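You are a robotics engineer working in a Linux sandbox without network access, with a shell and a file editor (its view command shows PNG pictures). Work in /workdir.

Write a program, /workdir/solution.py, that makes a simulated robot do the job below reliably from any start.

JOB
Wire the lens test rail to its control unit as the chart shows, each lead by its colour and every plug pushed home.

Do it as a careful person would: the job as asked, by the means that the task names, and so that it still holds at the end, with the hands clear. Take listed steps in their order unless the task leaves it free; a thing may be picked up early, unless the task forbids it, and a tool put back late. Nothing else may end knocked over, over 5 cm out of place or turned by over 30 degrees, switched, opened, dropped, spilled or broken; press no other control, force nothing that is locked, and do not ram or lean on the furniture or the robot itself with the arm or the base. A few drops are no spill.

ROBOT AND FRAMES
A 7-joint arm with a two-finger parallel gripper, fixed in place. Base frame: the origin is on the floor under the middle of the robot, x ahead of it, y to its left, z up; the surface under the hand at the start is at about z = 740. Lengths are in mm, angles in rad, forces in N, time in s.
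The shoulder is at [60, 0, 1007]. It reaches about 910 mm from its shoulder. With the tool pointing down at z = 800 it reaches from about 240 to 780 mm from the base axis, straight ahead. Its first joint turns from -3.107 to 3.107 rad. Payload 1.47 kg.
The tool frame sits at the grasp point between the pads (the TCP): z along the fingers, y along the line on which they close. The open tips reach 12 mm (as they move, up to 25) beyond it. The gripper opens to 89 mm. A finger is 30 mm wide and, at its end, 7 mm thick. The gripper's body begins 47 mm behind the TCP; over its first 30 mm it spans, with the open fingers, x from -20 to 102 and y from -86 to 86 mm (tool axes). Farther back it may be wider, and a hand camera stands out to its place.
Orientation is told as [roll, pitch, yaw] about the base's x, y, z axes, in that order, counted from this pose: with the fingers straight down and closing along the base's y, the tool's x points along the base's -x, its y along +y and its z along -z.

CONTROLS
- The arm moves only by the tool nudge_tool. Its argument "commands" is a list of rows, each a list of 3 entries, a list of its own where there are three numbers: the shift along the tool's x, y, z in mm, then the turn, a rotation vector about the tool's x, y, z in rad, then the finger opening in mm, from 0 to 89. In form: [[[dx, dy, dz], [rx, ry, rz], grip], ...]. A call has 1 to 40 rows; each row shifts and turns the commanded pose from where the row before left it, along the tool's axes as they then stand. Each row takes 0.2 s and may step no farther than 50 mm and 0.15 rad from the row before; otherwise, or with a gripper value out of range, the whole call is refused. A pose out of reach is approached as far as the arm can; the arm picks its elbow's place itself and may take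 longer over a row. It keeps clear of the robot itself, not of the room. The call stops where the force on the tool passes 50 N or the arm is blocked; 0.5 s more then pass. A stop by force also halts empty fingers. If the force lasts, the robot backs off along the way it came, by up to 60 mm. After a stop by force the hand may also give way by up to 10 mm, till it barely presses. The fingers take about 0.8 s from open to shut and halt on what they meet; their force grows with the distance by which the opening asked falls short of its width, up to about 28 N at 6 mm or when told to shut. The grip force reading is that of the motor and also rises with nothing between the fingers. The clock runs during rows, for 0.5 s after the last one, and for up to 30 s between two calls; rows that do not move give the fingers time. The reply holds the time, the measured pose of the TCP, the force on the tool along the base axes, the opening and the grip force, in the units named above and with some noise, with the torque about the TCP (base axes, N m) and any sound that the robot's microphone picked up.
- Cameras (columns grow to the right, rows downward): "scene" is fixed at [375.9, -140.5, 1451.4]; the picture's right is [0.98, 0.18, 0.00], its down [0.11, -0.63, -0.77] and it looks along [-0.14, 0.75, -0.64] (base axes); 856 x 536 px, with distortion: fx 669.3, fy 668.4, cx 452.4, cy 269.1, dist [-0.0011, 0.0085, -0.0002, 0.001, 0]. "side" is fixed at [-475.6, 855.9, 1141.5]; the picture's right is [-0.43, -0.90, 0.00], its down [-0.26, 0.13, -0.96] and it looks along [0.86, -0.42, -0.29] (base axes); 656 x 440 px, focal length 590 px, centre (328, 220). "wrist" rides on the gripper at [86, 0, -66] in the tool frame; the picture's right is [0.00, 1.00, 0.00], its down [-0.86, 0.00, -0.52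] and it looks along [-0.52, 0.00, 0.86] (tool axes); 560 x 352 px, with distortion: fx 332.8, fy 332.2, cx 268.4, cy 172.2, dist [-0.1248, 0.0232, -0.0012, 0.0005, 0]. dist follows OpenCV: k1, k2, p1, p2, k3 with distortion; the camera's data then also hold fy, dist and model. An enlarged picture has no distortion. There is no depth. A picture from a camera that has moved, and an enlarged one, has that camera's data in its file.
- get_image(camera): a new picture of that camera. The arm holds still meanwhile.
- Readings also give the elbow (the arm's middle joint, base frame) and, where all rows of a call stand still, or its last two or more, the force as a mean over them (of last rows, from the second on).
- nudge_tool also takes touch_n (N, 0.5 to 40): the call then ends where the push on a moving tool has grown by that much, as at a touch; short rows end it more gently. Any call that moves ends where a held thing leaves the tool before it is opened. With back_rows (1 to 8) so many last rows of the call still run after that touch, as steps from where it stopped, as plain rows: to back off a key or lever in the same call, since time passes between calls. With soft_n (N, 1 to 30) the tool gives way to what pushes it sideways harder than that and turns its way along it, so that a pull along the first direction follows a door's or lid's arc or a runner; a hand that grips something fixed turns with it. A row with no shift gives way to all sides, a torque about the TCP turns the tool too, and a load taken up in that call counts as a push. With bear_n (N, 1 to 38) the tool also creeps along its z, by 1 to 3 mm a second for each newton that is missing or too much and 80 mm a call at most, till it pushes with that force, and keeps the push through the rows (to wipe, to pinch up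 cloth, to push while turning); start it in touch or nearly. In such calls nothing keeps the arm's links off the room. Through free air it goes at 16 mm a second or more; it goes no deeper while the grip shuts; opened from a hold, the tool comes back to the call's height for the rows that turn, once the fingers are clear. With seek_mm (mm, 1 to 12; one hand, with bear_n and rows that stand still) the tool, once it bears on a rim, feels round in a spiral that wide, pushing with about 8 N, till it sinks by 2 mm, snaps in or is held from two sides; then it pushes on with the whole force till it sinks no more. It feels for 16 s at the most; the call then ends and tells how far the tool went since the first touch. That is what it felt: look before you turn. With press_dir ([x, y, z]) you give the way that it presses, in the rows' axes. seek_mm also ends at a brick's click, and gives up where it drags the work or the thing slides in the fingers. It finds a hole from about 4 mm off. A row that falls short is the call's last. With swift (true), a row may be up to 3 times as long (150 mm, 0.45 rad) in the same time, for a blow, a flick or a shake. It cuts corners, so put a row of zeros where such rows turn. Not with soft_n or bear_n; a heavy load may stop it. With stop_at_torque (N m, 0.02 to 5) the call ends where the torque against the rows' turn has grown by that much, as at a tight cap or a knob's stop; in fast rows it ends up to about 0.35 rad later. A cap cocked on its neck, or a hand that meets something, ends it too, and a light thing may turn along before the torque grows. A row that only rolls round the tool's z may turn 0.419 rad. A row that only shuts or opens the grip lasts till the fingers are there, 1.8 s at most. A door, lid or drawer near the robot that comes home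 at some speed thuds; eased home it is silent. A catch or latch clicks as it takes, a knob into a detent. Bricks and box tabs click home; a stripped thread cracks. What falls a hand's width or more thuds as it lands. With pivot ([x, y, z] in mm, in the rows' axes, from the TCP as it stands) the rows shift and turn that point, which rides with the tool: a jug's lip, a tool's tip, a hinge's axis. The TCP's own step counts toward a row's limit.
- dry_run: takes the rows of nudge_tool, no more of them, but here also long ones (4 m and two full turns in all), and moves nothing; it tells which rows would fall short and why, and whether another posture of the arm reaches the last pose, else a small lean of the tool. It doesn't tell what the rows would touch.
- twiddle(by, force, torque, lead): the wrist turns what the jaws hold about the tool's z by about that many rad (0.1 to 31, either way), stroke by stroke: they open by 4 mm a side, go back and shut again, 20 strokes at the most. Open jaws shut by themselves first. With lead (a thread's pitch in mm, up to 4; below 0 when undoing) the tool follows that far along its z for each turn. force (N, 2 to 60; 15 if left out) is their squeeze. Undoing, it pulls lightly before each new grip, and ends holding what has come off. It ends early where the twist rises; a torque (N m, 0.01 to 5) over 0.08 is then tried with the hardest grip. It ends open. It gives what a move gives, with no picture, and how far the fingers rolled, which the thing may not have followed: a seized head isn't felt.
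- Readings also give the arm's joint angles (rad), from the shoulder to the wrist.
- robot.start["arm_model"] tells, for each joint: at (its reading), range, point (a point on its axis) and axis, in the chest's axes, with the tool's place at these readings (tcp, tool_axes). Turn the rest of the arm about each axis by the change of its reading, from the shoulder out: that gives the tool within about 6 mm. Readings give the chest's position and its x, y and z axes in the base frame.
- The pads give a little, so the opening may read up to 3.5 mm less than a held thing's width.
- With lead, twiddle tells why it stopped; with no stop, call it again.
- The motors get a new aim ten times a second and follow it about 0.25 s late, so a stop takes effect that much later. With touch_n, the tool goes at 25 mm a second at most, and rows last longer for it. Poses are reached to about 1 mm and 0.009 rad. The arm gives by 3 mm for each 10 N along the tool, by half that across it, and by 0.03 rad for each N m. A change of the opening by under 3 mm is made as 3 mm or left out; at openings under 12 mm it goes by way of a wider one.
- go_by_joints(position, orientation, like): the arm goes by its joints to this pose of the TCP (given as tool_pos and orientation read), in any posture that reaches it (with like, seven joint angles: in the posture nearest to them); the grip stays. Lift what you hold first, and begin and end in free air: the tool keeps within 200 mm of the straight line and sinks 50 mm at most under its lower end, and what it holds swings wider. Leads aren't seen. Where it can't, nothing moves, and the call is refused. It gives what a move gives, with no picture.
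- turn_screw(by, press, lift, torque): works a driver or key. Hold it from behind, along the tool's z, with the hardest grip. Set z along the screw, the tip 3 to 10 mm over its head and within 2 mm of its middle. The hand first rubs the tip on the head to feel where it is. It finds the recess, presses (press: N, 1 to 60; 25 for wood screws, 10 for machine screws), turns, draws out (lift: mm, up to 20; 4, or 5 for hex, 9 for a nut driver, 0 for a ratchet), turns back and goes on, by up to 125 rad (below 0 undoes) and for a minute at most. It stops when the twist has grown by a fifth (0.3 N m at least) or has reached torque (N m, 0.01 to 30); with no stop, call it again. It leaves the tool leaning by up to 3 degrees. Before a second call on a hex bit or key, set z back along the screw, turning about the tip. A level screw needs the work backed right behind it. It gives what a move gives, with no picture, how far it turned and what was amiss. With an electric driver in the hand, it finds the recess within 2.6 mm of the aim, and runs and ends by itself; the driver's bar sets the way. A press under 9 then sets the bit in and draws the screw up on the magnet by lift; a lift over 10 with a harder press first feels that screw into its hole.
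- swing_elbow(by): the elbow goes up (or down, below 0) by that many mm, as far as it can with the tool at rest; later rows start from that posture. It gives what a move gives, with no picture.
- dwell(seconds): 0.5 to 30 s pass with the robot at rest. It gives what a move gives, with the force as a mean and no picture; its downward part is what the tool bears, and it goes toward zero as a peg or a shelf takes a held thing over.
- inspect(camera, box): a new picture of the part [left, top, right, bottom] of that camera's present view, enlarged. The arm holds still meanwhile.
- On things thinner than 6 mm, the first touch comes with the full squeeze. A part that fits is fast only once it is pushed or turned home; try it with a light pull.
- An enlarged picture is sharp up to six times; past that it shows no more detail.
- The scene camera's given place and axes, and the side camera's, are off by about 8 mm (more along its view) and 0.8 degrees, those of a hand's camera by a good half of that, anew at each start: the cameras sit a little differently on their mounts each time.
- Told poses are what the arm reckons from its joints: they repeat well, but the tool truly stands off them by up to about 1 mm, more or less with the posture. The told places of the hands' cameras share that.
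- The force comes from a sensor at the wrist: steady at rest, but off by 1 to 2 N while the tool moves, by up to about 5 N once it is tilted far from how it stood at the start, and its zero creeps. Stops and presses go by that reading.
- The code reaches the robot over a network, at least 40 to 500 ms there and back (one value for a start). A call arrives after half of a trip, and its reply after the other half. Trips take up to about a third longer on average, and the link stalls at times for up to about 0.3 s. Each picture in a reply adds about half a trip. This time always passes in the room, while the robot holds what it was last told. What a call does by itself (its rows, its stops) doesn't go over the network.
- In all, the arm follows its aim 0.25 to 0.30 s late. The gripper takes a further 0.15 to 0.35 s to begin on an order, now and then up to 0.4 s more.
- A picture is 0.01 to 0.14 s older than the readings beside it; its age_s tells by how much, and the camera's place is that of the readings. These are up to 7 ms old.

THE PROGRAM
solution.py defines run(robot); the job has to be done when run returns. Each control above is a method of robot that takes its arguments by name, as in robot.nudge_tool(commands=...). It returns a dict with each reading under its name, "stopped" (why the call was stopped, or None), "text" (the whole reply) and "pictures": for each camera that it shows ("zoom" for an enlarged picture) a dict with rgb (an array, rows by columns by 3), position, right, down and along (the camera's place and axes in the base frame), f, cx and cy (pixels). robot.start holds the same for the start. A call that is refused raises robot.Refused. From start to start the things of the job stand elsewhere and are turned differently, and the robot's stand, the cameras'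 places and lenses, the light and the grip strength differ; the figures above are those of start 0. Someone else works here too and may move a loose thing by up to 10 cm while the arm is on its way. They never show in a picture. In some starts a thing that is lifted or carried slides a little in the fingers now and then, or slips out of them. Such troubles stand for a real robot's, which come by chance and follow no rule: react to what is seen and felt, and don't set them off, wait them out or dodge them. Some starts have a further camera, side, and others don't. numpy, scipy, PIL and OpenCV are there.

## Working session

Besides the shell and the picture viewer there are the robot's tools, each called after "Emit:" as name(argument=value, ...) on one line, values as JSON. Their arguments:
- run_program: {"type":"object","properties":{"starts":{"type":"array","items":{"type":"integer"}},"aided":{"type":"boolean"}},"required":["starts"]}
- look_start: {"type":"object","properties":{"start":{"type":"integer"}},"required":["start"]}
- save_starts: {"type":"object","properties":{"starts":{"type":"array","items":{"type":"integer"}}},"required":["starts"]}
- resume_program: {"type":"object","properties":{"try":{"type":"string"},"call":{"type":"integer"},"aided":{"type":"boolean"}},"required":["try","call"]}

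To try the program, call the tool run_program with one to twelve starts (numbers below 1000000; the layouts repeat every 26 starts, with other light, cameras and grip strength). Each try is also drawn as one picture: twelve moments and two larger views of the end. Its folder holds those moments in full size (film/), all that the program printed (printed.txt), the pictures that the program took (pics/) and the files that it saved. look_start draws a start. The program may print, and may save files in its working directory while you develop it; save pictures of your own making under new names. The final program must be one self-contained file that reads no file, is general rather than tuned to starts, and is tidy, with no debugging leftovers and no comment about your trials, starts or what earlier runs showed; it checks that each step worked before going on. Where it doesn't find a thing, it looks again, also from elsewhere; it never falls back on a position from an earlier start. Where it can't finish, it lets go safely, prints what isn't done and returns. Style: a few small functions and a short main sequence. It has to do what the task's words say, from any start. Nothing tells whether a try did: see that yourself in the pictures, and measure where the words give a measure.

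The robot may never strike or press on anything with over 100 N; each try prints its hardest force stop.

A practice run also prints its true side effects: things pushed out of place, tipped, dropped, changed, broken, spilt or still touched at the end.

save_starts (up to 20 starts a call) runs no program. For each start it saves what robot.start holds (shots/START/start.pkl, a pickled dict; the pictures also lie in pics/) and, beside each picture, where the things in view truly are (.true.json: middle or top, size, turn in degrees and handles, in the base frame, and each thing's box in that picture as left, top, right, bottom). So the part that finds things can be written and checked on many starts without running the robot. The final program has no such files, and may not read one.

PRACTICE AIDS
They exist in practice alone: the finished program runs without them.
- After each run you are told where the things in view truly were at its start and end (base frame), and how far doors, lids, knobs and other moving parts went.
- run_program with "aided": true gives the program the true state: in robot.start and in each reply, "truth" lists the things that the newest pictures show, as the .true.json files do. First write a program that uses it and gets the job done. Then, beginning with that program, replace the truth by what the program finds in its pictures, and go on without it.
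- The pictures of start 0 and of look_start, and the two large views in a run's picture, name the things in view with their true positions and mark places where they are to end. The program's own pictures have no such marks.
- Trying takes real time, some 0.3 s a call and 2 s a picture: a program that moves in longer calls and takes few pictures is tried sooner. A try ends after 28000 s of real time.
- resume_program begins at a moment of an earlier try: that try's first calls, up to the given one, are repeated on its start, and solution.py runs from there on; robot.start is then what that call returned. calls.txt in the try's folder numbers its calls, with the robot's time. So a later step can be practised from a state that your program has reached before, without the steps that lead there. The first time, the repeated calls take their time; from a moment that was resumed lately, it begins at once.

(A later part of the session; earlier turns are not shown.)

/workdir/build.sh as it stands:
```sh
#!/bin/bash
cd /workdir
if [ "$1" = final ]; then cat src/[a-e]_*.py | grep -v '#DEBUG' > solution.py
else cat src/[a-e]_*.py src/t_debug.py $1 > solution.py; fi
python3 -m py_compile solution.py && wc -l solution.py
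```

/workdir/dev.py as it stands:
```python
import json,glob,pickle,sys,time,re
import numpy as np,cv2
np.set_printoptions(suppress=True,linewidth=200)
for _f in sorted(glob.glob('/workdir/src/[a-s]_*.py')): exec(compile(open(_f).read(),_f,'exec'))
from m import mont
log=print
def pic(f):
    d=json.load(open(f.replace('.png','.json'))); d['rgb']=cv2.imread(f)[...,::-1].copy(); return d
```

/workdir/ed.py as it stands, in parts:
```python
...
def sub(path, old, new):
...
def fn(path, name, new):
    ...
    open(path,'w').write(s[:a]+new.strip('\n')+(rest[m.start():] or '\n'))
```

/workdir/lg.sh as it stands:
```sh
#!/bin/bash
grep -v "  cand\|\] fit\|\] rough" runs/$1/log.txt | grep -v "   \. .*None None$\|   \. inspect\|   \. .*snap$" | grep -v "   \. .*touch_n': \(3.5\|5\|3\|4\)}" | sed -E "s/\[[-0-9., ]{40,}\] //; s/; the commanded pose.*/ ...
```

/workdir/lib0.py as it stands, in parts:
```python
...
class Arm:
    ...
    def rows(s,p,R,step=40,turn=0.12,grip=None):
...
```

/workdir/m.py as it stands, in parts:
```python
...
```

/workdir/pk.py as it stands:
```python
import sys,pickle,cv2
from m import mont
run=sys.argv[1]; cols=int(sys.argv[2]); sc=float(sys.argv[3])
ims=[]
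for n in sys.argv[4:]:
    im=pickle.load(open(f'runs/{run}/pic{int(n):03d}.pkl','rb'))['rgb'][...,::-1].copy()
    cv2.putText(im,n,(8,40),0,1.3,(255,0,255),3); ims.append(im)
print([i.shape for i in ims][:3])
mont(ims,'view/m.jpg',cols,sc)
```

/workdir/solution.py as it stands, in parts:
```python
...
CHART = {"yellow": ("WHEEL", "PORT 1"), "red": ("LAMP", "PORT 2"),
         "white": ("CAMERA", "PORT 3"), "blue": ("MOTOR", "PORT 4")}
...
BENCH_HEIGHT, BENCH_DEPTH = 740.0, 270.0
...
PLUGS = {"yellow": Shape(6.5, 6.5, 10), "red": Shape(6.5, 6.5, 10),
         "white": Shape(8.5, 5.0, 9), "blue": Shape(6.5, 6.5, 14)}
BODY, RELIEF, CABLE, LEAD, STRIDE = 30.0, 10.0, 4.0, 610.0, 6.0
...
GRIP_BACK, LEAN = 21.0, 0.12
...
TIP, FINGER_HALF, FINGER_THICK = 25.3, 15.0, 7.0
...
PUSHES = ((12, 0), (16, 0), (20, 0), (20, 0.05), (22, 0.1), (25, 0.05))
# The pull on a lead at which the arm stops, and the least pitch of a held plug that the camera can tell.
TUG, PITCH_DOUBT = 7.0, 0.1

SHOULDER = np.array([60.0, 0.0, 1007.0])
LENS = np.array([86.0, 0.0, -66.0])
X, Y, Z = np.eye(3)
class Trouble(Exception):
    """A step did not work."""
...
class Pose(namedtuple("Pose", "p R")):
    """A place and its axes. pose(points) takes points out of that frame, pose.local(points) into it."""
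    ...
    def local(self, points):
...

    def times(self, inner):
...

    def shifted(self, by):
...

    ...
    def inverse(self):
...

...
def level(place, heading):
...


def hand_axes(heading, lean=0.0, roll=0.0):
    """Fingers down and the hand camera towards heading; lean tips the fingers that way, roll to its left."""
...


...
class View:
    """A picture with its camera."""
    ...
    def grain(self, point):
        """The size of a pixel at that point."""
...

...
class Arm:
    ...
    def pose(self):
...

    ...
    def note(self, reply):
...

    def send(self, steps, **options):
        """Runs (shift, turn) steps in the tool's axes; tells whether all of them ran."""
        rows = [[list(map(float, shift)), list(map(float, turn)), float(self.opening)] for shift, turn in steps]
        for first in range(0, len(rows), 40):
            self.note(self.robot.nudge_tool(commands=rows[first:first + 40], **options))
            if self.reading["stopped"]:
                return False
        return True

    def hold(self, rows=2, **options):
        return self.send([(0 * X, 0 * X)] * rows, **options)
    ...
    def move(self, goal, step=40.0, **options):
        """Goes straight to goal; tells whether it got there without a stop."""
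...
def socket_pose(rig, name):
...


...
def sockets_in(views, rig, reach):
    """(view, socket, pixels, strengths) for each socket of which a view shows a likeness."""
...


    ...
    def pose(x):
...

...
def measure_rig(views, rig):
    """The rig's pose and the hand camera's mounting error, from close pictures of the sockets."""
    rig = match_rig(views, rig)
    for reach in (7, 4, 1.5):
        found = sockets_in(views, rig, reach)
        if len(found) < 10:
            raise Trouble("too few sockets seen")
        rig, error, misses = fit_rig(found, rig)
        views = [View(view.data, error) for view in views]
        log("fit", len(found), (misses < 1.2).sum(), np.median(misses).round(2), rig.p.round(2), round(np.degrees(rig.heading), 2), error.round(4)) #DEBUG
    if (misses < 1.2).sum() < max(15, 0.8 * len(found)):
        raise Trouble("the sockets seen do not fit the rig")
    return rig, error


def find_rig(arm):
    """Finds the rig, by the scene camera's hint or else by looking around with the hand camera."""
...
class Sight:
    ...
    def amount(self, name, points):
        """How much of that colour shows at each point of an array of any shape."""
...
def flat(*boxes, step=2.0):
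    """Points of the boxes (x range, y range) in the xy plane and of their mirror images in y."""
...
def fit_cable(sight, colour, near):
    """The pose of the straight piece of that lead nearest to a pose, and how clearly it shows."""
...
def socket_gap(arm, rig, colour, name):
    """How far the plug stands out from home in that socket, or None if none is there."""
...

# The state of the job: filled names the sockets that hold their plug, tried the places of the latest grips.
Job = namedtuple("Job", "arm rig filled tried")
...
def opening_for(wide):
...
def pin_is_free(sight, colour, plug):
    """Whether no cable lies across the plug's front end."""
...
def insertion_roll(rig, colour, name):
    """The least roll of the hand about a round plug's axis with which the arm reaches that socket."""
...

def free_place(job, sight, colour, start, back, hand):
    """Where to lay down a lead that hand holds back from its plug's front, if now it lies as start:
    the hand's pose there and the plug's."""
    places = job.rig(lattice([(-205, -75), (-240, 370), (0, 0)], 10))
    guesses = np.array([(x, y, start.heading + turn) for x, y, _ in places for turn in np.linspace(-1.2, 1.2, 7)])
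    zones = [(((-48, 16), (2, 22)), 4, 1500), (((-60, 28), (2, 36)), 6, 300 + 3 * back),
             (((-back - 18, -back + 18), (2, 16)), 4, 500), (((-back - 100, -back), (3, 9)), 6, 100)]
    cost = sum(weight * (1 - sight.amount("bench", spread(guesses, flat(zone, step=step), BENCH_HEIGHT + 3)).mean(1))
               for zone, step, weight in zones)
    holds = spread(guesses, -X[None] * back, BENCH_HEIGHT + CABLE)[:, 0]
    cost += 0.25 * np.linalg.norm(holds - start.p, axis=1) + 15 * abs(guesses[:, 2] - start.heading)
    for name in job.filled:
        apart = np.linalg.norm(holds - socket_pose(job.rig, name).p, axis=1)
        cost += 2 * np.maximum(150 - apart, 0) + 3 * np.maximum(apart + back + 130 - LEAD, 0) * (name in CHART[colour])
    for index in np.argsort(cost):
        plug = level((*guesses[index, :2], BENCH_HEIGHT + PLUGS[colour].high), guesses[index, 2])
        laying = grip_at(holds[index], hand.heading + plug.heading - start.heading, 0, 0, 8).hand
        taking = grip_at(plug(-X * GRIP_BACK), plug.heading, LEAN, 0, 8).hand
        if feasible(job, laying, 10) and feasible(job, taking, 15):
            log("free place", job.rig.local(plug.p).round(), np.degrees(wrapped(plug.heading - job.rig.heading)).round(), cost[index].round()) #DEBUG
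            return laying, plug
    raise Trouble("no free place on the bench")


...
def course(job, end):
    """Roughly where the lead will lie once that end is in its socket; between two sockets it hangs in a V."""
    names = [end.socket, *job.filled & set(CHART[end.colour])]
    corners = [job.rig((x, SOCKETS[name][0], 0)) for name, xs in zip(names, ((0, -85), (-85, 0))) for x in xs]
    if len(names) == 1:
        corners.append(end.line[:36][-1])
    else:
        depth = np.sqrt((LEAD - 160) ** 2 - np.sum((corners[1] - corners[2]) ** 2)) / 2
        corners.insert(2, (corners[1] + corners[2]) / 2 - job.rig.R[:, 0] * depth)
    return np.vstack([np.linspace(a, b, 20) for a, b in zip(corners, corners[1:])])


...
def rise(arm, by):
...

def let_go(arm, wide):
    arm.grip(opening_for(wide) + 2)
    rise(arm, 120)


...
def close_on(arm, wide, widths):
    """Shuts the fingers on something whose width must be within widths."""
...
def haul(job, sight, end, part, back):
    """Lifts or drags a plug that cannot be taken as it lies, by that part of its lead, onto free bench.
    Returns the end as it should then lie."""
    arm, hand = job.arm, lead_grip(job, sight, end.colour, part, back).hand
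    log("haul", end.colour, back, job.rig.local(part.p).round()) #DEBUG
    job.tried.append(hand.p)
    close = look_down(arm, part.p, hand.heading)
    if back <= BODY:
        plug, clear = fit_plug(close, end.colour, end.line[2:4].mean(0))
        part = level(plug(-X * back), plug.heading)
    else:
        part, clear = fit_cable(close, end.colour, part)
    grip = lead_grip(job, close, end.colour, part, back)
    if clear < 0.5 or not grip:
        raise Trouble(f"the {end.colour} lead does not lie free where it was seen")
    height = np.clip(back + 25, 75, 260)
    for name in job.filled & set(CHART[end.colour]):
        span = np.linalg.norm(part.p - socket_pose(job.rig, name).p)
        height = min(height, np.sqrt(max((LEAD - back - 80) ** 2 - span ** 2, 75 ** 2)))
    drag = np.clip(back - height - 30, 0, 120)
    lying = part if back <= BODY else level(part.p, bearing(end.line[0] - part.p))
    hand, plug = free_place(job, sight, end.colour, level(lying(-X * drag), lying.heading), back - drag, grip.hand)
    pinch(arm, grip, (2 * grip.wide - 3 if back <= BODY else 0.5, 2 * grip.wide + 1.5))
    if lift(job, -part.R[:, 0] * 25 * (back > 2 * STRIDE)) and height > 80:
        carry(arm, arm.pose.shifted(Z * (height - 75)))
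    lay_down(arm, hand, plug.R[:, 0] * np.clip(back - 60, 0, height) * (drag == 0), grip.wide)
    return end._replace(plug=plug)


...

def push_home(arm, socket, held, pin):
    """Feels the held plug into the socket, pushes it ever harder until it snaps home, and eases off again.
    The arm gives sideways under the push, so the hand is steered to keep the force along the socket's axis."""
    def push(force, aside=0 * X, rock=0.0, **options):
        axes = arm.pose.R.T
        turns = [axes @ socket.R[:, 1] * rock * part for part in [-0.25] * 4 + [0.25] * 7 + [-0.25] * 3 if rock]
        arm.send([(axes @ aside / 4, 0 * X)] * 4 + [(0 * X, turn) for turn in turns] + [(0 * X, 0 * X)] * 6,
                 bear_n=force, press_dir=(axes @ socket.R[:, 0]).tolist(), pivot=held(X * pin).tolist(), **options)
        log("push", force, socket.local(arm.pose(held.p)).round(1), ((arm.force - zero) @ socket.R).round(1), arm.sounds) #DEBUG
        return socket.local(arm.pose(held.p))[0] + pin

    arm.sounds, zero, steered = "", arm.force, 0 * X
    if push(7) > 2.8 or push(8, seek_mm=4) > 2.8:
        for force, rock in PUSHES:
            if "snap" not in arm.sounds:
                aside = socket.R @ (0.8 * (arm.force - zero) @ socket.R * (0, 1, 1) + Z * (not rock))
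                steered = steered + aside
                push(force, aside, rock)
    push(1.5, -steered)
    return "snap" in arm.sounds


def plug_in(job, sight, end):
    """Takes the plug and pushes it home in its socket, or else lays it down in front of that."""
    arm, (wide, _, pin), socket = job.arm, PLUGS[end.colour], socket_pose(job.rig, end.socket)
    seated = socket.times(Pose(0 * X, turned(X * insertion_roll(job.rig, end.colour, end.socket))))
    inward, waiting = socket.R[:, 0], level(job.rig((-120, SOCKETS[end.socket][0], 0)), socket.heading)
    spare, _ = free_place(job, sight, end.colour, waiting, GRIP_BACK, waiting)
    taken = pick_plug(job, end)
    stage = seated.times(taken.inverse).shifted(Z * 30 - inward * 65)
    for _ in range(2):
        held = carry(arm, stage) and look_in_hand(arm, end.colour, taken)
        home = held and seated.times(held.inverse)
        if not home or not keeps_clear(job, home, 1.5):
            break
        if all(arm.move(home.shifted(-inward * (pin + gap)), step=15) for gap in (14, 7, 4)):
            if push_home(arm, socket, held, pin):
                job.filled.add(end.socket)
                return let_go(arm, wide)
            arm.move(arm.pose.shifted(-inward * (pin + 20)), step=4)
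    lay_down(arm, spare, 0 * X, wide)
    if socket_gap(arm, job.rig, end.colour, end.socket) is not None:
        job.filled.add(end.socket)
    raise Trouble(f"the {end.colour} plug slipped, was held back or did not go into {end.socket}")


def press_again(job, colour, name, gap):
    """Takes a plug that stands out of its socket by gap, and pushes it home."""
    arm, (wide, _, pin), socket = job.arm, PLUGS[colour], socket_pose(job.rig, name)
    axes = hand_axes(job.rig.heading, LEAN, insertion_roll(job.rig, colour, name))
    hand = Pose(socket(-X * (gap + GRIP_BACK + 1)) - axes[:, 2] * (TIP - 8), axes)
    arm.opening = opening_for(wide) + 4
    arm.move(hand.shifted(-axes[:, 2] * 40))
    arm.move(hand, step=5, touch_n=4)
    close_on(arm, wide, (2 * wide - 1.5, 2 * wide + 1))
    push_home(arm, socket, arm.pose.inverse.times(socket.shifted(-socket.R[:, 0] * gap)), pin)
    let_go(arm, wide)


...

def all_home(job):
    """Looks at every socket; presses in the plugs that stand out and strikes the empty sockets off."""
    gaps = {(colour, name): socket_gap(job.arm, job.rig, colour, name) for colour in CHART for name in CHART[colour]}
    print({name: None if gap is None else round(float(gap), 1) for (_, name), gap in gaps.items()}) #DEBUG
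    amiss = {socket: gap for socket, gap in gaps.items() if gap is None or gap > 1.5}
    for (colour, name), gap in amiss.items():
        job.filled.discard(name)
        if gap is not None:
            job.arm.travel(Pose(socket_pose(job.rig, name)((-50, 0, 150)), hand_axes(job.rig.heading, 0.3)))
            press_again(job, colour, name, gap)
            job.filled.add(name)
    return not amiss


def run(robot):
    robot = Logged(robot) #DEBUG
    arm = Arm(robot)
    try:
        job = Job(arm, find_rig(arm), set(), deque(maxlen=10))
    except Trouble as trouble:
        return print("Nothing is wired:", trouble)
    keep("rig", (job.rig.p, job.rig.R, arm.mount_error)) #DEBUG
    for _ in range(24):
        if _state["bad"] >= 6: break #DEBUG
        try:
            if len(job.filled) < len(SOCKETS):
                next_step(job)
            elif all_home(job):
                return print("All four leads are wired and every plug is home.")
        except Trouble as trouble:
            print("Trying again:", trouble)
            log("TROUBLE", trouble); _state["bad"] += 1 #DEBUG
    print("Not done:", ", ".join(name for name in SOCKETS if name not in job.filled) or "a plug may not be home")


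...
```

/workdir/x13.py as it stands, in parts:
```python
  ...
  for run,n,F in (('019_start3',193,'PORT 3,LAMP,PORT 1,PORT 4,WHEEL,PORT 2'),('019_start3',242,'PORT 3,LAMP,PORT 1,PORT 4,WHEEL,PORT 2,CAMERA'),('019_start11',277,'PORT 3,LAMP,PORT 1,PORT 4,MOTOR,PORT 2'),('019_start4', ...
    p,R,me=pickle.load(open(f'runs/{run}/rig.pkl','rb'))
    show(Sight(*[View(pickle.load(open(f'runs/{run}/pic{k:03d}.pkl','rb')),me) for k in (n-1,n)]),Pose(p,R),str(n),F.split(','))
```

View /workdir/view/m.jpg

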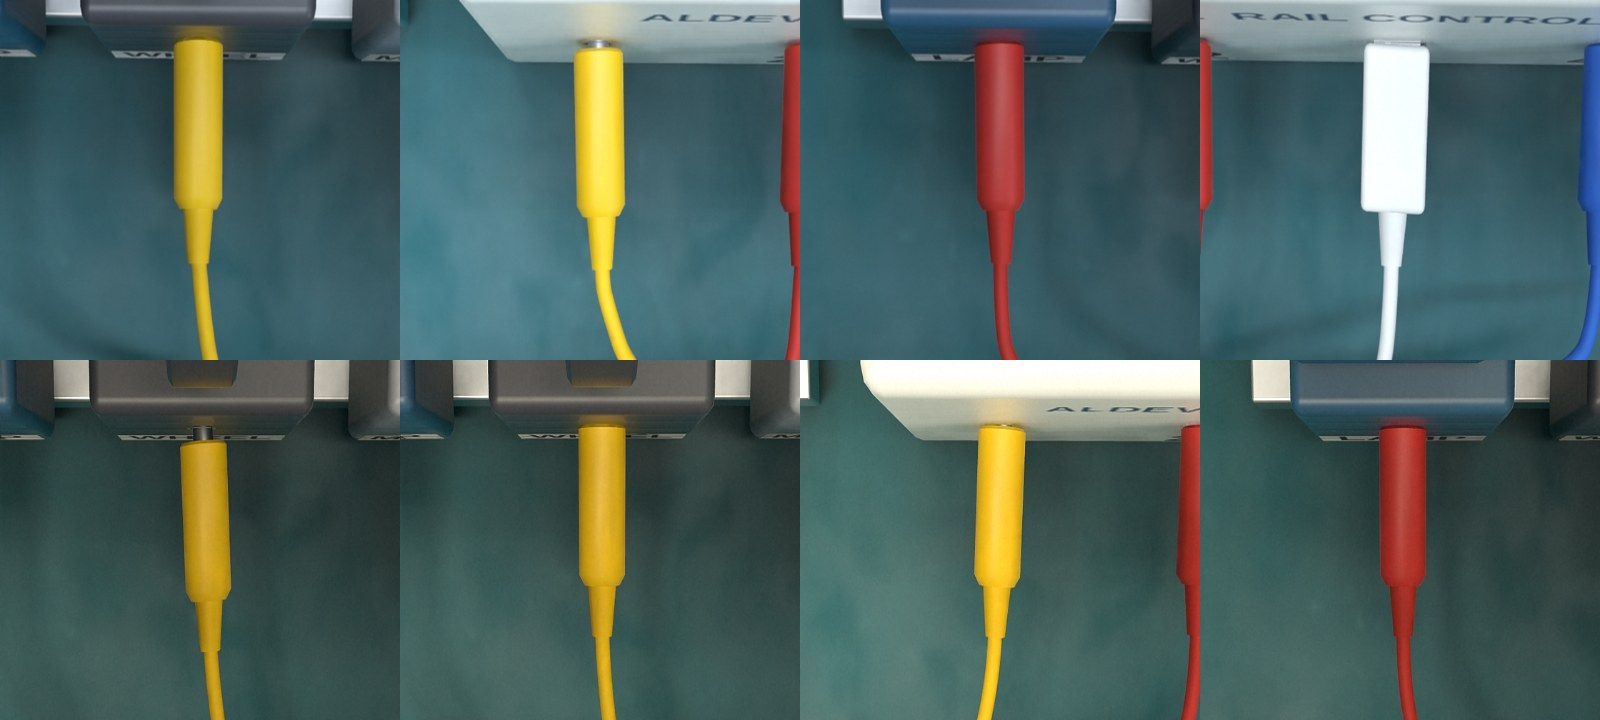

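```bash
cd /workdir && python3 sv.py 021_start10 220 270 && cp view/m.jpg view/m2.jpg && python3 pk.py 021_start10 3 0.6 269 285 294; ls runs/021_start10/film
```

```text
[(350, 560, 3), (350, 560, 3), (350, 560, 3)]
00_0s.png
01_33s.png
02_57s.png
03_102s.png
04_135s.png
05_170s.png
06_216s.png
07_274s.png
08_353s.png
09_459s.png
10_571s.png
11_691s.png
```

View /workdir/view/m.jpg

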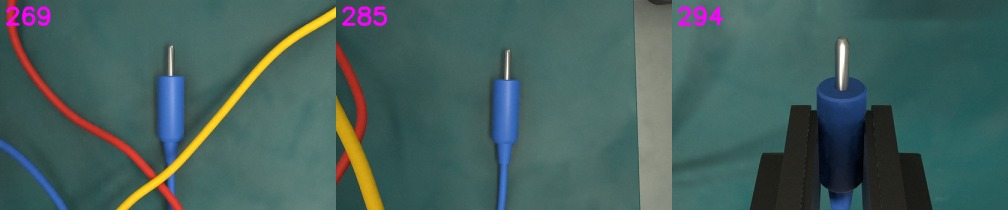

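View /workdir/view/m2.jpg

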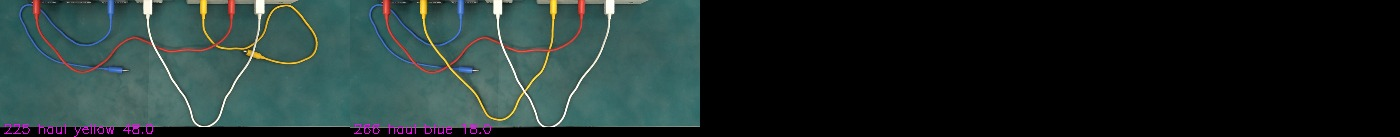

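```bash
cd /workdir && ./lg.sh 021_start4 150 | grep -v "touched\|lowest\|width\|push\|gap\|bear_n"; grep "\] fit\|\] rough" runs/021_start4/log.txt; python3 sv.py 021_start4
```

```text
46 ends r>LAMP[-72,148] y>PORT 1[-27,52]C w>PORT 3[-173,22]R b>MOTOR[-134,89]R y>WHEEL[-75,58]R w>CAMERA[-220,11]R r>PORT 2[-124,146]R b>PORT 4[-186,8
46 haul red 18.0 [-68,166,2]
49 free place [-185,200,6] -101.0 31.0
61 free place [-145,330,6] 0.0 12.0
64 close red LAMP (array([-191.8, 197.4, 6.5]), -113.4)
73 in hand red [-1.6 -0,-3.4] 0.6 0.73 12.9
86 ends b>MOTOR[-134,89]R w>PORT 3[-173,23]R y>PORT 1[-28,52]C y>WHEEL[-75,58]R r>PORT 2[-138,152] w>CAMERA[-220,10]R b>PORT 4[-185,87]R
86 free place [-185,200,6] 69.0 36.0
89 close blue MOTOR (array([-134.4, 88.7, 6.5]), -118.2)
98 in hand blue [0.5 -0,0.2] -1.6 0.79 12.9
111 ends w>PORT 3[-173,23]R y>PORT 1[-28,52]C y>WHEEL[-75,58]R b>PORT 4[-185,88]R w>CAMERA[-220,11]R r>PORT 2[-138,153]
111 free place [-205,-200,5] -69.0 47.0
114 close white PORT 3 (array([-173.2, 22,, 5,]), 105.3)
123 in hand white [0.9 -0,-1.2] -1.0 0.7 17.3
138 ends y>PORT 1[-27,52]C w>CAMERA[-220,10]R y>WHEEL[-75,57]R b>PORT 4[-185,87]R r>PORT 2[-138,152]
138 haul yellow 18.0 [-29,34,2]
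141 free place [-125,50,6] 84.0 24.0
156 free place [-115,30,6] 0.0 9.0
159 close yellow PORT 1 (array([-128.3, 49.6, 6.5]), 84.2)
168 in hand yellow [0.3 -0,-0.4] -2.3 0.8 12.9
181 ends w>CAMERA[-220,10]R y>WHEEL[-75,57]C b>PORT 4[-185,87]R r>PORT 2[-138,152]
181 free place [-95,100,5] 23.0 11.0
184 close white CAMERA (array([-219.9, 9.9, 5,]), 105.1)
193 in hand white [1.1 -0,-0.3] -1.1 0.68 17.3
206 ends b>PORT 4[-185,87]R y>WHEEL[-75,58]R r>PORT 2[-138,152]
206 free place [-155,-140,6] -23.0 26.0
209 close blue PORT 4 (array([-186.1, 87.4, 6.5]), -112.6)
218 in hand blue [0.3 -0,-0.2] 0.1 0.78 13.3
231 ends y>WHEEL[-75,58]R r>PORT 2[-142,151]
231 free place [-175,310,6] 46.0 32.0
234 close yellow WHEEL (array([-76,, 56.9, 6.5]), 84.2)
234 TROUBLE the yellow plug does not lie free where it was expected
238 ends r>PORT 2[-142,151] y>WHEEL[-75,58]
238 haul red 18.0 [-141,169,2]
241 free place [-205,170,6] -93.0 17.0
254 free place [-175,-30,6] -46.0 57.0
257 close red PORT 2 (array([-202.6, 170.1, 6.5]), -89.3)
266 in hand red [0.5 -0,0.4] -2.7 0.79 12.9
279 ends y>WHEEL[-75,57]C
279 haul yellow 12.0 [-77,46,2]
282 free place [-165,10,6] 107.0 48.0
294 free place [-145,320,6] 0.0 19.0
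297 close yellow WHEEL (array([-171.9, 13.3, 6.5]), 150.9)
297 TROUBLE the yellow plug does not lie free where it was expected
301 ends y>WHEEL[-170,15]
301 haul yellow 18.0 [-156,4,2]
304 free place [-205,-110,6] 127.0 40.0
317 free place [-145,310,6] 0.0 19.0
320 close yellow WHEEL (array([-214.3, -120.8, 6.5]), 171.1)
331 in hand yellow [-0.4 -0,-1.3] 0.1 0.79 13.3
[3 4.1] rough [422. 494. 740.] 43.4 [413.2 505.6 740. ] 45.8 0.8229557449060075
[21 30.6] fit 20 14 0.67 [410.36 501.61 740.  ] 45.11 [-0.507  -1.0512 -0.9102 -0.0044  0.0135  0.0066]
[21 30.6] fit 20 15 0.74 [410.35 501.61 740.  ] 45.1 [-0.5062 -1.1375 -0.9149 -0.0047  0.0135  0.0069]
[21 30.6] fit 20 14 0.77 [410.34 501.61 740.  ] 45.11 [-0.7928 -1.0638 -1.0434 -0.0047  0.0146  0.0068]
[24 37.3] rough [422. 494. 740.] 43.4 [405.7 515.6 740. ] 44.7 0.8319976793722749
[42 65.5] fit 20 15 0.67 [410.44 501.65 740.  ] 45.09 [ 0.0109 -1.0971 -0.7905 -0.0049  0.012   0.006 ]
[42 65.5] fit 20 15 0.68 [410.48 501.61 740.  ] 45.09 [ 0.0883 -0.9692 -0.5353 -0.0041  0.0118  0.0055]
[42 65.5] fit 20 17 0.65 [410.39 501.65 740.  ] 45.09 [ 0.4161 -1.4489 -0.7341 -0.0064  0.0104  0.0056]
```

View /workdir/view/m.jpg

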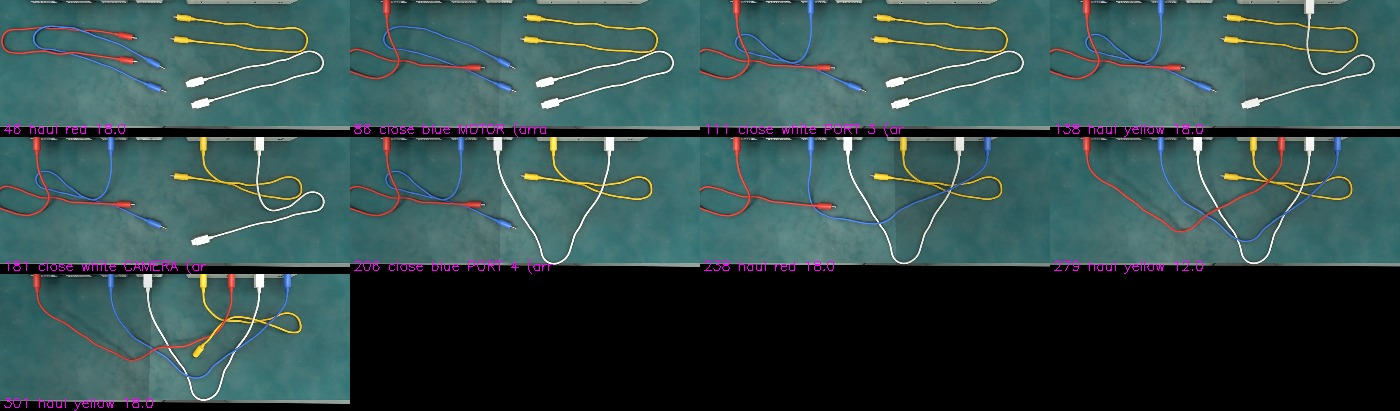

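```bash
cd /workdir && for r in runs/0[12]*_start*; do [ -f $r/log.txt ] && echo $r $(grep "\] fit" $r/log.txt | sed -n 3p | cut -c1-120); done | sort -t_ -k2 | awk '{$2="";$3="";print}' | uniq -f1 | cut -c1-130
cat > y1.py <<'E'
import sys,pickle,glob,numpy as np
from solution import *
import solution as S
S.log=lambda *a:None
run=sys.argv[1]
p,R,err=pickle.load(open(f"runs/{run}/rig.pkl","rb"))
rig=Pose(p,R)
fs=sorted(glob.glob(f"runs/{run}/pic0*.pkl"))[1:7]
views=[View(pickle.load(open(f,"rb")),err) for f in fs]
found=sockets_in(views,rig,3)
np.set_printoptions(suppress=True,precision=2,linewidth=150)
def fit(extra):
    def misses(x):
        out=[]
        for view,name,pixels,_ in found:
            d=dict(view.data); d["f"]=d["f"]*(1+x[10]*extra[1])
            v=View(d,x[3:9]); place=socket_pose(level((x[0],x[1],BENCH_HEIGHT+x[9]*extra[0]),x[2]),name).p
            out.append((v.pixels(place)-pixels[0])*v.grain(place))
        return np.array(out)
    def res(x): return np.r_[misses(x).ravel()/0.4,x[3:6]/5,x[6:9]/0.01,x[9]/3,x[10]/0.02]
    x=least_squares(res,np.r_[p[:2],rig.heading,err,0,0],x_scale="jac").x
    print(extra,x[:2],np.degrees(x[2]),x[3:6],x[6:9]*1000,x[9],x[10]*100,np.median(np.linalg.norm(misses(x),axis=1)))
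    return misses(x)
m=fit((0,0)); fit((1,0)); fit((0,1)); fit((1,1))
for (v,n,_,_),mm in zip(found,m): print(views.index(v),n,mm,end=" | ")
E
python3 y1.py 021_start4
```

```text
runs/021_start10   fit 20 20 0.1 [339.69 501.38 740. ] 45.03 [-0.0831 -3.1669 2.0576 -0.0029 0.0017 0.0011]
runs/019_start11   fit 20 20 0.11 [375.7 536.94 740. ] 45.09 [ 0.8545 -0.1797 12.253 -0.0005 0.0006 -0.0073]
runs/014_start11   fit 20 20 0.09 [375.61 536.89 740. ] 45.09 [ 0.5311 0.1739 12.2717 0.0004 0.002 -0.0066]
runs/021_start11   fit 20 20 0.08 [375.58 536.94 740. ] 45.09 [ 0.758 -0.201 12.2845 -0.001 0.0012 -0.007 ]
runs/015_start3  
runs/014_start3   fit 20 20 0.25 [374.8 535.15 740. ] 44.98 [ 5.5217 1.5145 -0.0334 -0.0024 -0.0079 -0.0052]
runs/019_start3   fit 20 20 0.28 [374.74 535.08 740. ] 44.97 [ 5.7714 1.9615 0.2832 -0.0008 -0.0086 -0.0051]
runs/014_start4   fit 20 16 0.7 [410.36 501.64 740. ] 45.05 [ 0.233 -1.9015 -0.9257 -0.0076 0.0108 0.0063]
runs/021_start4   fit 20 14 0.77 [410.34 501.61 740. ] 45.11 [-0.7928 -1.0638 -1.0434 -0.0047 0.0146 0.0068]
runs/019_start4   fit 20 17 0.76 [410.47 501.6 740. ] 45.04 [-0.6119 -1.2135 -1.0207 -0.0045 0.0143 0.008 ]
runs/013_start6   fit 20 20 0.13 [594.26 163. 740. ] -0.02 [ 1.9656 1.3229 -0.5335 0.0088 -0. -0.0049]
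runs/020_start9  
runs/014_start9   fit 20 20 0.24 [542.71 113.12 740. ] -0.04 [ 0.96 0.5054 -3.2095 0.0046 -0.0079 -0.0016]
runs/021_start9   fit 20 20 0.22 [542.81 113.22 740. ] -0.01 [ 1.2573 -0.4297 -3.2645 0.0017 -0.0093 -0.0029]
runs/019_start9   fit 20 20 0.24 [542.75 113.18 740. ] -0.02 [ 0.9236 -0.1173 -3.3675 0.0024 -0.0075 -0.0019]
(0, 0) [410.55 501.58] 45.120718433416656 [-0.74 -1.69 -0.75] [-6.39 14.48  6.52] 0.0 0.0 0.9471045334075537
(1, 0) [411.27 502.32] 45.12159264721772 [-0.77 -2.57  1.26] [-7.27 14.57  6.52] -2.144037968904353 0.0 0.9337459778464408
(0, 1) [410.55 501.58] 45.12069815581284 [-0.7  -1.54  1.12] [-5.83 14.41  6.5 ] 0.0 -0.7831151226777293 0.9567576096324387
(1, 1) [411.26 502.31] 45.12157777447471 [-0.76 -2.53  1.54] [-7.17 14.56  6.52] -2.113946207184763 -0.12925379814724666 0.9334105244448039
0 PORT 2 [-0.1  -1.21] | 0 PORT 3 [ 0.08 -1.08] | 0 PORT 4 [ 0.14 -0.96] | 1 WHEEL [0.22 0.97] | 1 MOTOR [0.33 0.87] | 1 CAMERA [0.2  0.73] | 2 LAMP [ 0.45 -0.29] | 2 WHEEL [ 0.85 -0.17] | 2 MOTOR [ 0.95 -0.17] | 2 CAMERA [ 0.98 -0.05] | 3 PORT 1 [-0.9   0.64] | 3 PORT 2 [-0.82  0.64] | 3 PORT 3 [-0.82  0.53] | 3 PORT 4 [-1.15  0.53] | 4 PORT 1 [-0.43 -0.14] | 4 PORT 2 [-0.31 -0.21] | 4 PORT 3 [-0.25 -0.44] | 5 LAMP [0.13 0.08] | 5 WHEEL [ 0.16 -0.1 ] | 5 MOTOR [ 0.28 -0.17] | 
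```

```bash
cd /workdir && cp -r src src_v3 && cat ed.py && python3 - <<'E'
from ed import *
sub(B,"for reach in (7, 4, 1.5):","for reach in (7, 4, 2.5):")
sub(B,"if (misses < 1.2).sum() < max(15, 0.8 * len(found)):","if (misses < 2).sum() < max(15, 0.8 * len(found)):")
sub(A,"""            self.note(self.robot.nudge_tool(commands=rows[first:first + 40], **options))
            if self.reading["stopped"]:
""","""            try:
                self.note(self.robot.nudge_tool(commands=rows[first:first + 40], **options))
            except self.robot.Refused:
                return False
            if self.reading["stopped"]:
""")
sub(A,"""TUG, PITCH_DOUBT = 7.0, 0.1
""","""TUG, PITCH_DOUBT = 7.0, 0.1
# The most that a plug which is home may seem to stand out, and to have moved since it was pushed home.
HOME_GAP, HOME_CREEP = 1.5, 0.35
""")
sub(D,"# The state of the job: filled names the sockets that hold their plug, tried the places of the latest grips.",
"# The state of the job: filled tells for each socket that holds its plug how far that seemed to stand out,\n# and tried holds the places of the latest grips.")
sub(D,"job.filled & set(CHART[end.colour])","job.filled.keys() & CHART[end.colour]")
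sub(E,"job.filled & set(CHART[end.colour])","job.filled.keys() & CHART[end.colour]")
sub(D,"def free_place(job, sight, colour, start, back, hand):\n    \"\"\"Where to lay down a lead that hand holds back from its plug's front, if now it lies as start:\n    the hand's pose there and the plug's.\"\"\"",
"def free_place(job, sight, colour, start, back, hand):\n    \"\"\"Where to lay down a lead that hand holds back from its plug's front, if now it lies as start:\n    the hand's pose there and the plug's. A plug is not taken backwards into cables that cross its lead.\"\"\"")
sub(D,"    for name in job.filled:\n        apart","""    behind = sight.amount("bench", start(flat(((-70, -10), (12, 12)))))
    cost += np.maximum(-start.local(holds)[:, 0], 0) * 1.5 * (back <= BODY and (behind < 0.5).sum() > 2)
    for name in job.filled:\n        apart""")
sub(E,"""        part = level(plug(-X * back), plug.heading)
    else:
        part, clear = fit_cable(close, end.colour, part)
""","""        part, covered = level(plug(-X * back), plug.heading), not pin_is_free(close, end.colour, plug)
    else:
        (part, clear), covered = fit_cable(close, end.colour, part), True
""")
sub(E,"-part.R[:, 0] * 25 * (back > 2 * STRIDE))","-part.R[:, 0] * 25 * covered)")
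sub(E,"def push_home(arm, socket, held, pin):","def push_home(arm, socket, held, pin, pushes=PUSHES):")
sub(E,"for force, rock in PUSHES:","for force, rock in pushes:")
sub(E,"""                job.filled.add(end.socket)
                return let_go(arm, wide)
""","""                let_go(arm, wide)
                return check_socket(job, end.colour, end.socket)
""")
sub(E,"""    if socket_gap(arm, job.rig, end.colour, end.socket) is not None:
        job.filled.add(end.socket)
    raise Trouble(f"the {end.colour} plug slipped, was held back or did not go into {end.socket}")
""","""    check_socket(job, end.colour, end.socket)
""")
sub(E,"def plug_in(job, sight, end):",'''def check_socket(job, colour, name):
    """Looks at a socket that should hold its plug, and notes how far that stands out."""
    job.filled.pop(name, None)
    gap = socket_gap(job.arm, job.rig, colour, name)
    if gap is None:
        raise Trouble(f"the {colour} plug is not in {name}")
    job.filled[name] = gap


def plug_in(job, sight, end):''')
fn(E,"press_again",'''def press_again(job, colour, name):
    """Takes a plug that stands out of its socket, and pushes it home."""
    arm, (wide, _, pin), socket, gap = job.arm, PLUGS[colour], socket_pose(job.rig, name), job.filled[name]
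    axes = hand_axes(job.rig.heading, LEAN, insertion_roll(job.rig, colour, name))
    hand = Pose(socket(-X * (gap + GRIP_BACK + 1)) - axes[:, 2] * (TIP - 8), axes)
    arm.opening = opening_for(wide) + 4
    arm.move(hand.shifted(-axes[:, 2] * 40))
    if not arm.move(hand, step=5, touch_n=4):
        rise(arm, 60)
        raise Trouble(f"the fingers came down on something at {name}")
    close_on(arm, wide, (2 * wide - 1.5, 2 * wide + 1))
    held = arm.pose.inverse.times(socket.shifted(-socket.R[:, 0] * gap))
    push_home(arm, socket, held, pin, PUSHES if gap > 2.5 else PUSHES[:2])
    let_go(arm, wide)
''')
fn(E,"all_home",'''def all_home(job):
    """Looks at every socket again and presses in the plugs that have crept out; tells whether none had."""
    home = True
    for colour, names in CHART.items():
        for name in names:
            limit = min(job.filled[name] + HOME_CREEP, HOME_GAP)
            before = job.filled[name] #DEBUG
            check_socket(job, colour, name)
            if abs(job.filled[name] - before) > 0.25 or job.filled[name] > 0.8: print(name, round(before, 1), round(job.filled[name], 1)) #DEBUG
            if job.filled[name] > limit:
                press_again(job, colour, name)
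                check_socket(job, colour, name)
                home = False
    return home
''')
sub(E,"find_rig(arm), set(), deque","find_rig(arm), {}, deque")
E
./build.sh && python3 -c "import solution" && grep -n "filled" solution.py | grep -v "in job.filled\|job.filled\[" | cut -c1-150
```

```text
import re
A,B,C,D,E='src/a_base.py','src/b_rig.py','src/c_see.py','src/d_plan.py','src/e_do.py'
def sub(path, old, new):
    s=open(path).read(); assert s.count(old)==1,(path,old[:50],s.count(old)); open(path,'w').write(s.replace(old,new))
def fn(path, name, new):
    s=open(path).read(); a=s.index(f'\ndef {name}(')+1; rest=s[a:]; m=re.search(r'\n\n\n|\Z',rest)
    open(path,'w').write(s[:a]+new.strip('\n')+(rest[m.start():] or '\n'))
1107 solution.py
476:    filled = [0.6 * seen + 0.4 * np.minimum(sight.amount("leads", spread(guesses, points, height)), 1).mean(1)
478:    return (np.minimum(*filled[:2]) + np.mean(filled, 0)) / 2 - np.mean(own[len(inside):], 0)
628:# The state of the job: filled tells for each socket that holds its plug how far that seemed to stand out,
630:Job = namedtuple("Job", "arm rig filled tried")
802:    names = [end.socket, *job.filled.keys() & CHART[end.colour]]
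962:    job.filled.pop(name, None)
1063:            if len(job.filled) < len(SOCKETS):
```

Emit:
run_program(starts=[52,53,54,57,58,59])

```text
start 52: the program ran to its end; ended at 701 s after 405 calls; force stops 0; side effects: none; picture: runs/022_start52/film.png
truly, at the start (base frame, mm): yellow lead middle [460.0, 331.0, 742.0]; yellow plug middle [348.0, 441.0, 746.0], turned 37.0 degrees; yellow plug middle [386.0, 470.0, 746.0], turned 37.0 degrees; red lead middle [131.0, 649.0, 743.0]; red plug middle [255.0, 551.0, 746.0], turned -125.0 degrees; red plug middle [277.0, 593.0, 746.0], turned -116.0 degrees; white lead middle [346.0, 304.0, 742.0]; white plug middle [216.0, 393.0, 745.0], turned 47.0 degrees; white plug middle [249.0, 428.0, 745.0], turned 47.0 degrees; blue lead middle [74.0, 612.0, 743.0]; blue plug middle [160.0, 476.0, 746.0], turned -138.0 degrees; blue plug middle [196.0, 510.0, 746.0], turned -138.0 degrees
truly, at the end (base frame, mm): yellow lead middle [172.0, 523.0, 761.0]; yellow plug middle [181.0, 709.0, 788.0], turned -45.0 degrees; yellow plug middle [364.0, 526.0, 788.0], turned -45.0 degrees; red lead middle [193.0, 560.0, 774.0]; red plug middle [404.0, 486.0, 789.0], turned 134.0 degrees; red plug middle [129.0, 761.0, 788.0], turned -44.0 degrees; white lead middle [273.0, 427.0, 764.0]; white plug middle [286.0, 604.0, 788.0], turned -45.0 degrees; white plug middle [443.0, 447.0, 788.0], turned -45.0 degrees; blue lead middle [274.0, 444.0, 762.0]; blue plug middle [485.0, 409.0, 788.0], turned -45.0 degrees; blue plug middle [235.0, 658.0, 788.0], turned -44.0 degrees
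Trying again: the yellow plug does not lie free where it was expected
Trying again: the red plug does not lie free where it was expected
WHEEL 0.3 -0.0
PORT 1 -0.3 0.6
PORT 1 -0.0 -0.3
PORT 3 0.4 0.1
All four leads are wired and every plug is home.

start 53: the program ran to its end; ended at 515 s after 291 calls; force stops 0; side effects: none; picture: runs/022_start53/film.png
truly, at the start (base frame, mm): yellow lead middle [423.0, 257.0, 742.0]; yellow plug middle [305.0, 361.0, 746.0], turned 40.0 degrees; yellow plug middle [342.0, 392.0, 746.0], turned 40.0 degrees; red lead middle [142.0, 706.0, 743.0]; red plug middle [199.0, 565.0, 746.0], turned -156.0 degrees; red plug middle [243.0, 585.0, 746.0], turned -156.0 degrees; white lead middle [289.0, 255.0, 740.0]; white plug middle [207.0, 389.0, 745.0], turned 23.0 degrees; white plug middle [251.0, 408.0, 745.0], turned 23.0 degrees; blue lead middle [184.0, 568.0, 742.0]; blue plug middle [281.0, 441.0, 746.0], turned -134.0 degrees; blue plug middle [314.0, 476.0, 746.0], turned -134.0 degrees
truly, at the end (base frame, mm): yellow lead middle [231.0, 475.0, 760.0]; yellow plug middle [217.0, 673.0, 788.0], turned -44.0 degrees; yellow plug middle [400.0, 491.0, 788.0], turned -45.0 degrees; red lead middle [276.0, 539.0, 779.0]; red plug middle [439.0, 451.0, 789.0], turned -45.0 degrees; red plug middle [164.0, 726.0, 788.0], turned -45.0 degrees; white lead middle [280.0, 421.0, 760.0]; white plug middle [321.0, 569.0, 788.0], turned -45.0 degrees; white plug middle [479.0, 411.0, 788.0], turned -45.0 degrees; blue lead middle [308.0, 425.0, 762.0]; blue plug middle [520.0, 374.0, 788.0], turned -45.0 degrees; blue plug middle [271.0, 623.0, 788.0], turned -44.0 degrees
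PORT 1 -0.4 -0.1
LAMP 0.1 -0.2
PORT 2 1.4 1.4
MOTOR -0.4 -0.1
PORT 4 -0.2 -0.5
All four leads are wired and every plug is home.

start 54: the program ran to its end; ended at 598 s after 309 calls; force stops 0; side effects: none; picture: runs/022_start54/film.png
truly, at the start (base frame, mm): yellow lead middle [501.0, 299.0, 742.0]; yellow plug middle [361.0, 371.0, 746.0], turned 54.0 degrees; yellow plug middle [389.0, 410.0, 746.0], turned 54.0 degrees; red lead middle [36.0, 617.0, 742.0]; red plug middle [168.0, 530.0, 746.0], turned -114.0 degrees; red plug middle [188.0, 574.0, 746.0], turned -114.0 degrees; white lead middle [367.0, 206.0, 742.0]; white plug middle [248.0, 310.0, 745.0], turned 40.0 degrees; white plug middle [285.0, 341.0, 745.0], turned 40.0 degrees; blue lead middle [-33.0, 548.0, 742.0]; blue plug middle [73.0, 428.0, 746.0], turned -130.0 degrees; blue plug middle [104.0, 465.0, 746.0], turned -130.0 degrees
truly, at the end (base frame, mm): yellow lead middle [173.0, 465.0, 759.0]; yellow plug middle [146.0, 674.0, 788.0], turned -45.0 degrees; yellow plug middle [329.0, 490.0, 787.0], turned -45.0 degrees; red lead middle [152.0, 510.0, 762.0]; red plug middle [369.0, 451.0, 788.0], turned -45.0 degrees; red plug middle [94.0, 726.0, 788.0], turned -44.0 degrees; white lead middle [228.0, 388.0, 760.0]; white plug middle [250.0, 569.0, 787.0], turned -45.0 degrees; white plug middle [408.0, 411.0, 788.0], turned -45.0 degrees; blue lead middle [234.0, 411.0, 763.0]; blue plug middle [449.0, 373.0, 788.0], turned -45.0 degrees; blue plug middle [200.0, 623.0, 788.0], turned -45.0 degrees
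PORT 2 -0.3 -0.6
All four leads are wired and every plug is home.

start 57: the program ran to its end; ended at 673 s after 374 calls; force stops 0; side effects: none; picture: runs/022_start57/film.png
truly, at the start (base frame, mm): yellow lead middle [510.0, 52.0, 744.0]; yellow plug middle [506.0, 209.0, 746.0], turned -8.0 degrees; yellow plug middle [554.0, 205.0, 746.0], turned -5.0 degrees; red lead middle [491.0, 563.0, 743.0]; red plug middle [486.0, 413.0, 746.0], turned 172.0 degrees; red plug middle [529.0, 407.0, 746.0], turned -173.0 degrees; white lead middle [465.0, 116.0, 743.0]; white plug middle [371.0, 242.0, 745.0], turned 30.0 degrees; white plug middle [412.0, 265.0, 745.0], turned 23.0 degrees; blue lead middle [444.0, 535.0, 743.0]; blue plug middle [378.0, 388.0, 746.0], turned 161.0 degrees; blue plug middle [423.0, 378.0, 746.0], turned 169.0 degrees
truly, at the end (base frame, mm): yellow lead middle [452.0, 314.0, 756.0]; yellow plug middle [580.0, 473.0, 788.0], turned -89.0 degrees; yellow plug middle [580.0, 214.0, 787.0], turned -90.0 degrees; red lead middle [469.0, 351.0, 765.0]; red plug middle [580.0, 158.0, 788.0], turned -90.0 degrees; red plug middle [580.0, 547.0, 788.0], turned -89.0 degrees; white lead middle [483.0, 191.0, 761.0]; white plug middle [579.0, 325.0, 788.0], turned -89.0 degrees; white plug middle [580.0, 102.0, 788.0], turned -90.0 degrees; blue lead middle [461.0, 244.0, 760.0]; blue plug middle [582.0, 46.0, 788.0], turned -91.0 degrees; blue plug middle [582.0, 399.0, 788.0], turned -90.0 degrees
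Trying again: the white plug is not in PORT 3
WHEEL -0.4 -0.1
MOTOR -0.1 -0.4
All four leads are wired and every plug is home.

start 58: the program ran to its end; ended at 750 s after 346 calls; force stops 0; side effects: none; picture: runs/022_start58/film.png
truly, at the start (base frame, mm): yellow lead middle [502.0, 19.0, 742.0]; yellow plug middle [500.0, 175.0, 746.0], turned -5.0 degrees; yellow plug middle [548.0, 171.0, 746.0], turned -9.0 degrees; red lead middle [514.0, 428.0, 743.0]; red plug middle [493.0, 278.0, 746.0], turned 178.0 degrees; red plug middle [540.0, 266.0, 746.0], turned 179.0 degrees; white lead middle [420.0, 63.0, 742.0]; white plug middle [383.0, 217.0, 745.0], turned 11.0 degrees; white plug middle [431.0, 220.0, 745.0], turned 7.0 degrees; blue lead middle [479.0, 482.0, 743.0]; blue plug middle [382.0, 355.0, 746.0], turned 151.0 degrees; blue plug middle [424.0, 332.0, 746.0], turned 154.0 degrees
truly, at the end (base frame, mm): yellow lead middle [455.0, 280.0, 763.0]; yellow plug middle [580.0, 423.0, 788.0], turned -89.0 degrees; yellow plug middle [580.0, 164.0, 788.0], turned -90.0 degrees; red lead middle [463.0, 348.0, 772.0]; red plug middle [425.0, 195.0, 747.0], turned 46.0 degrees; red plug middle [580.0, 497.0, 788.0], turned -89.0 degrees; white lead middle [438.0, 164.0, 758.0]; white plug middle [580.0, 275.0, 788.0], turned -90.0 degrees; white plug middle [579.0, 52.0, 788.0], turned -90.0 degrees; blue lead middle [480.0, 206.0, 775.0]; blue plug middle [582.0, -4.0, 788.0], turned -91.0 degrees; blue plug middle [581.0, 348.0, 788.0], turned -89.0 degrees
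Trying again: the red plug does not lie free where it was expected
Trying again: the red lead does not lie free where it was seen
Trying again: the red plug does not lie free where it was expected
Trying again: the red plug does not lie free where it was expected
Trying again: the red plug does not lie free where it was expected
Trying again: the fingers did not take what they should
Not done: PORT 2

start 59: the program ran to its end; ended at 975 s after 488 calls; force stops 0; side effects: none; picture: runs/022_start59/film.png
truly, at the start (base frame, mm): yellow lead middle [446.0, 245.0, 743.0]; yellow plug middle [394.0, 392.0, 746.0], turned 9.0 degrees; yellow plug middle [442.0, 404.0, 746.0], turned 12.0 degrees; red lead middle [244.0, 571.0, 742.0]; red plug middle [339.0, 454.0, 746.0], turned -146.0 degrees; red plug middle [379.0, 481.0, 746.0], turned -146.0 degrees; white lead middle [399.0, 280.0, 744.0]; white plug middle [258.0, 349.0, 745.0], turned 58.0 degrees; white plug middle [284.0, 388.0, 745.0], turned 51.0 degrees; blue lead middle [52.0, 469.0, 723.0]; blue plug middle [200.0, 418.0, 746.0], turned -96.0 degrees; blue plug middle [205.0, 466.0, 746.0], turned -95.0 degrees
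truly, at the end (base frame, mm): yellow lead middle [254.0, 463.0, 768.0]; yellow plug middle [217.0, 673.0, 788.0], turned -42.0 degrees; yellow plug middle [400.0, 490.0, 789.0], turned 128.0 degrees; red lead middle [249.0, 574.0, 760.0]; red plug middle [440.0, 451.0, 788.0], turned -45.0 degrees; red plug middle [164.0, 726.0, 787.0], turned -45.0 degrees; white lead middle [290.0, 401.0, 759.0]; white plug middle [321.0, 569.0, 788.0], turned -45.0 degrees; white plug middle [479.0, 411.0, 788.0], turned -45.0 degrees; blue lead middle [302.0, 417.0, 761.0]; blue plug middle [520.0, 373.0, 788.0], turned -45.0 degrees; blue plug middle [271.0, 623.0, 788.0], turned -44.0 degrees
Trying again: the fingers came down on something
Trying again: the blue plug does not lie free where it was expected
Trying again: the yellow lead does not lie free where it was seen
Trying again: the yellow plug does not lie free where it was expected
WHEEL -0.2 0.1
LAMP -0.3 2.5
WHEEL 0.1 0.4
LAMP 3.1 3.1
PORT 3 -0.2 0.1
All four leads are wired and every plug is home.
```

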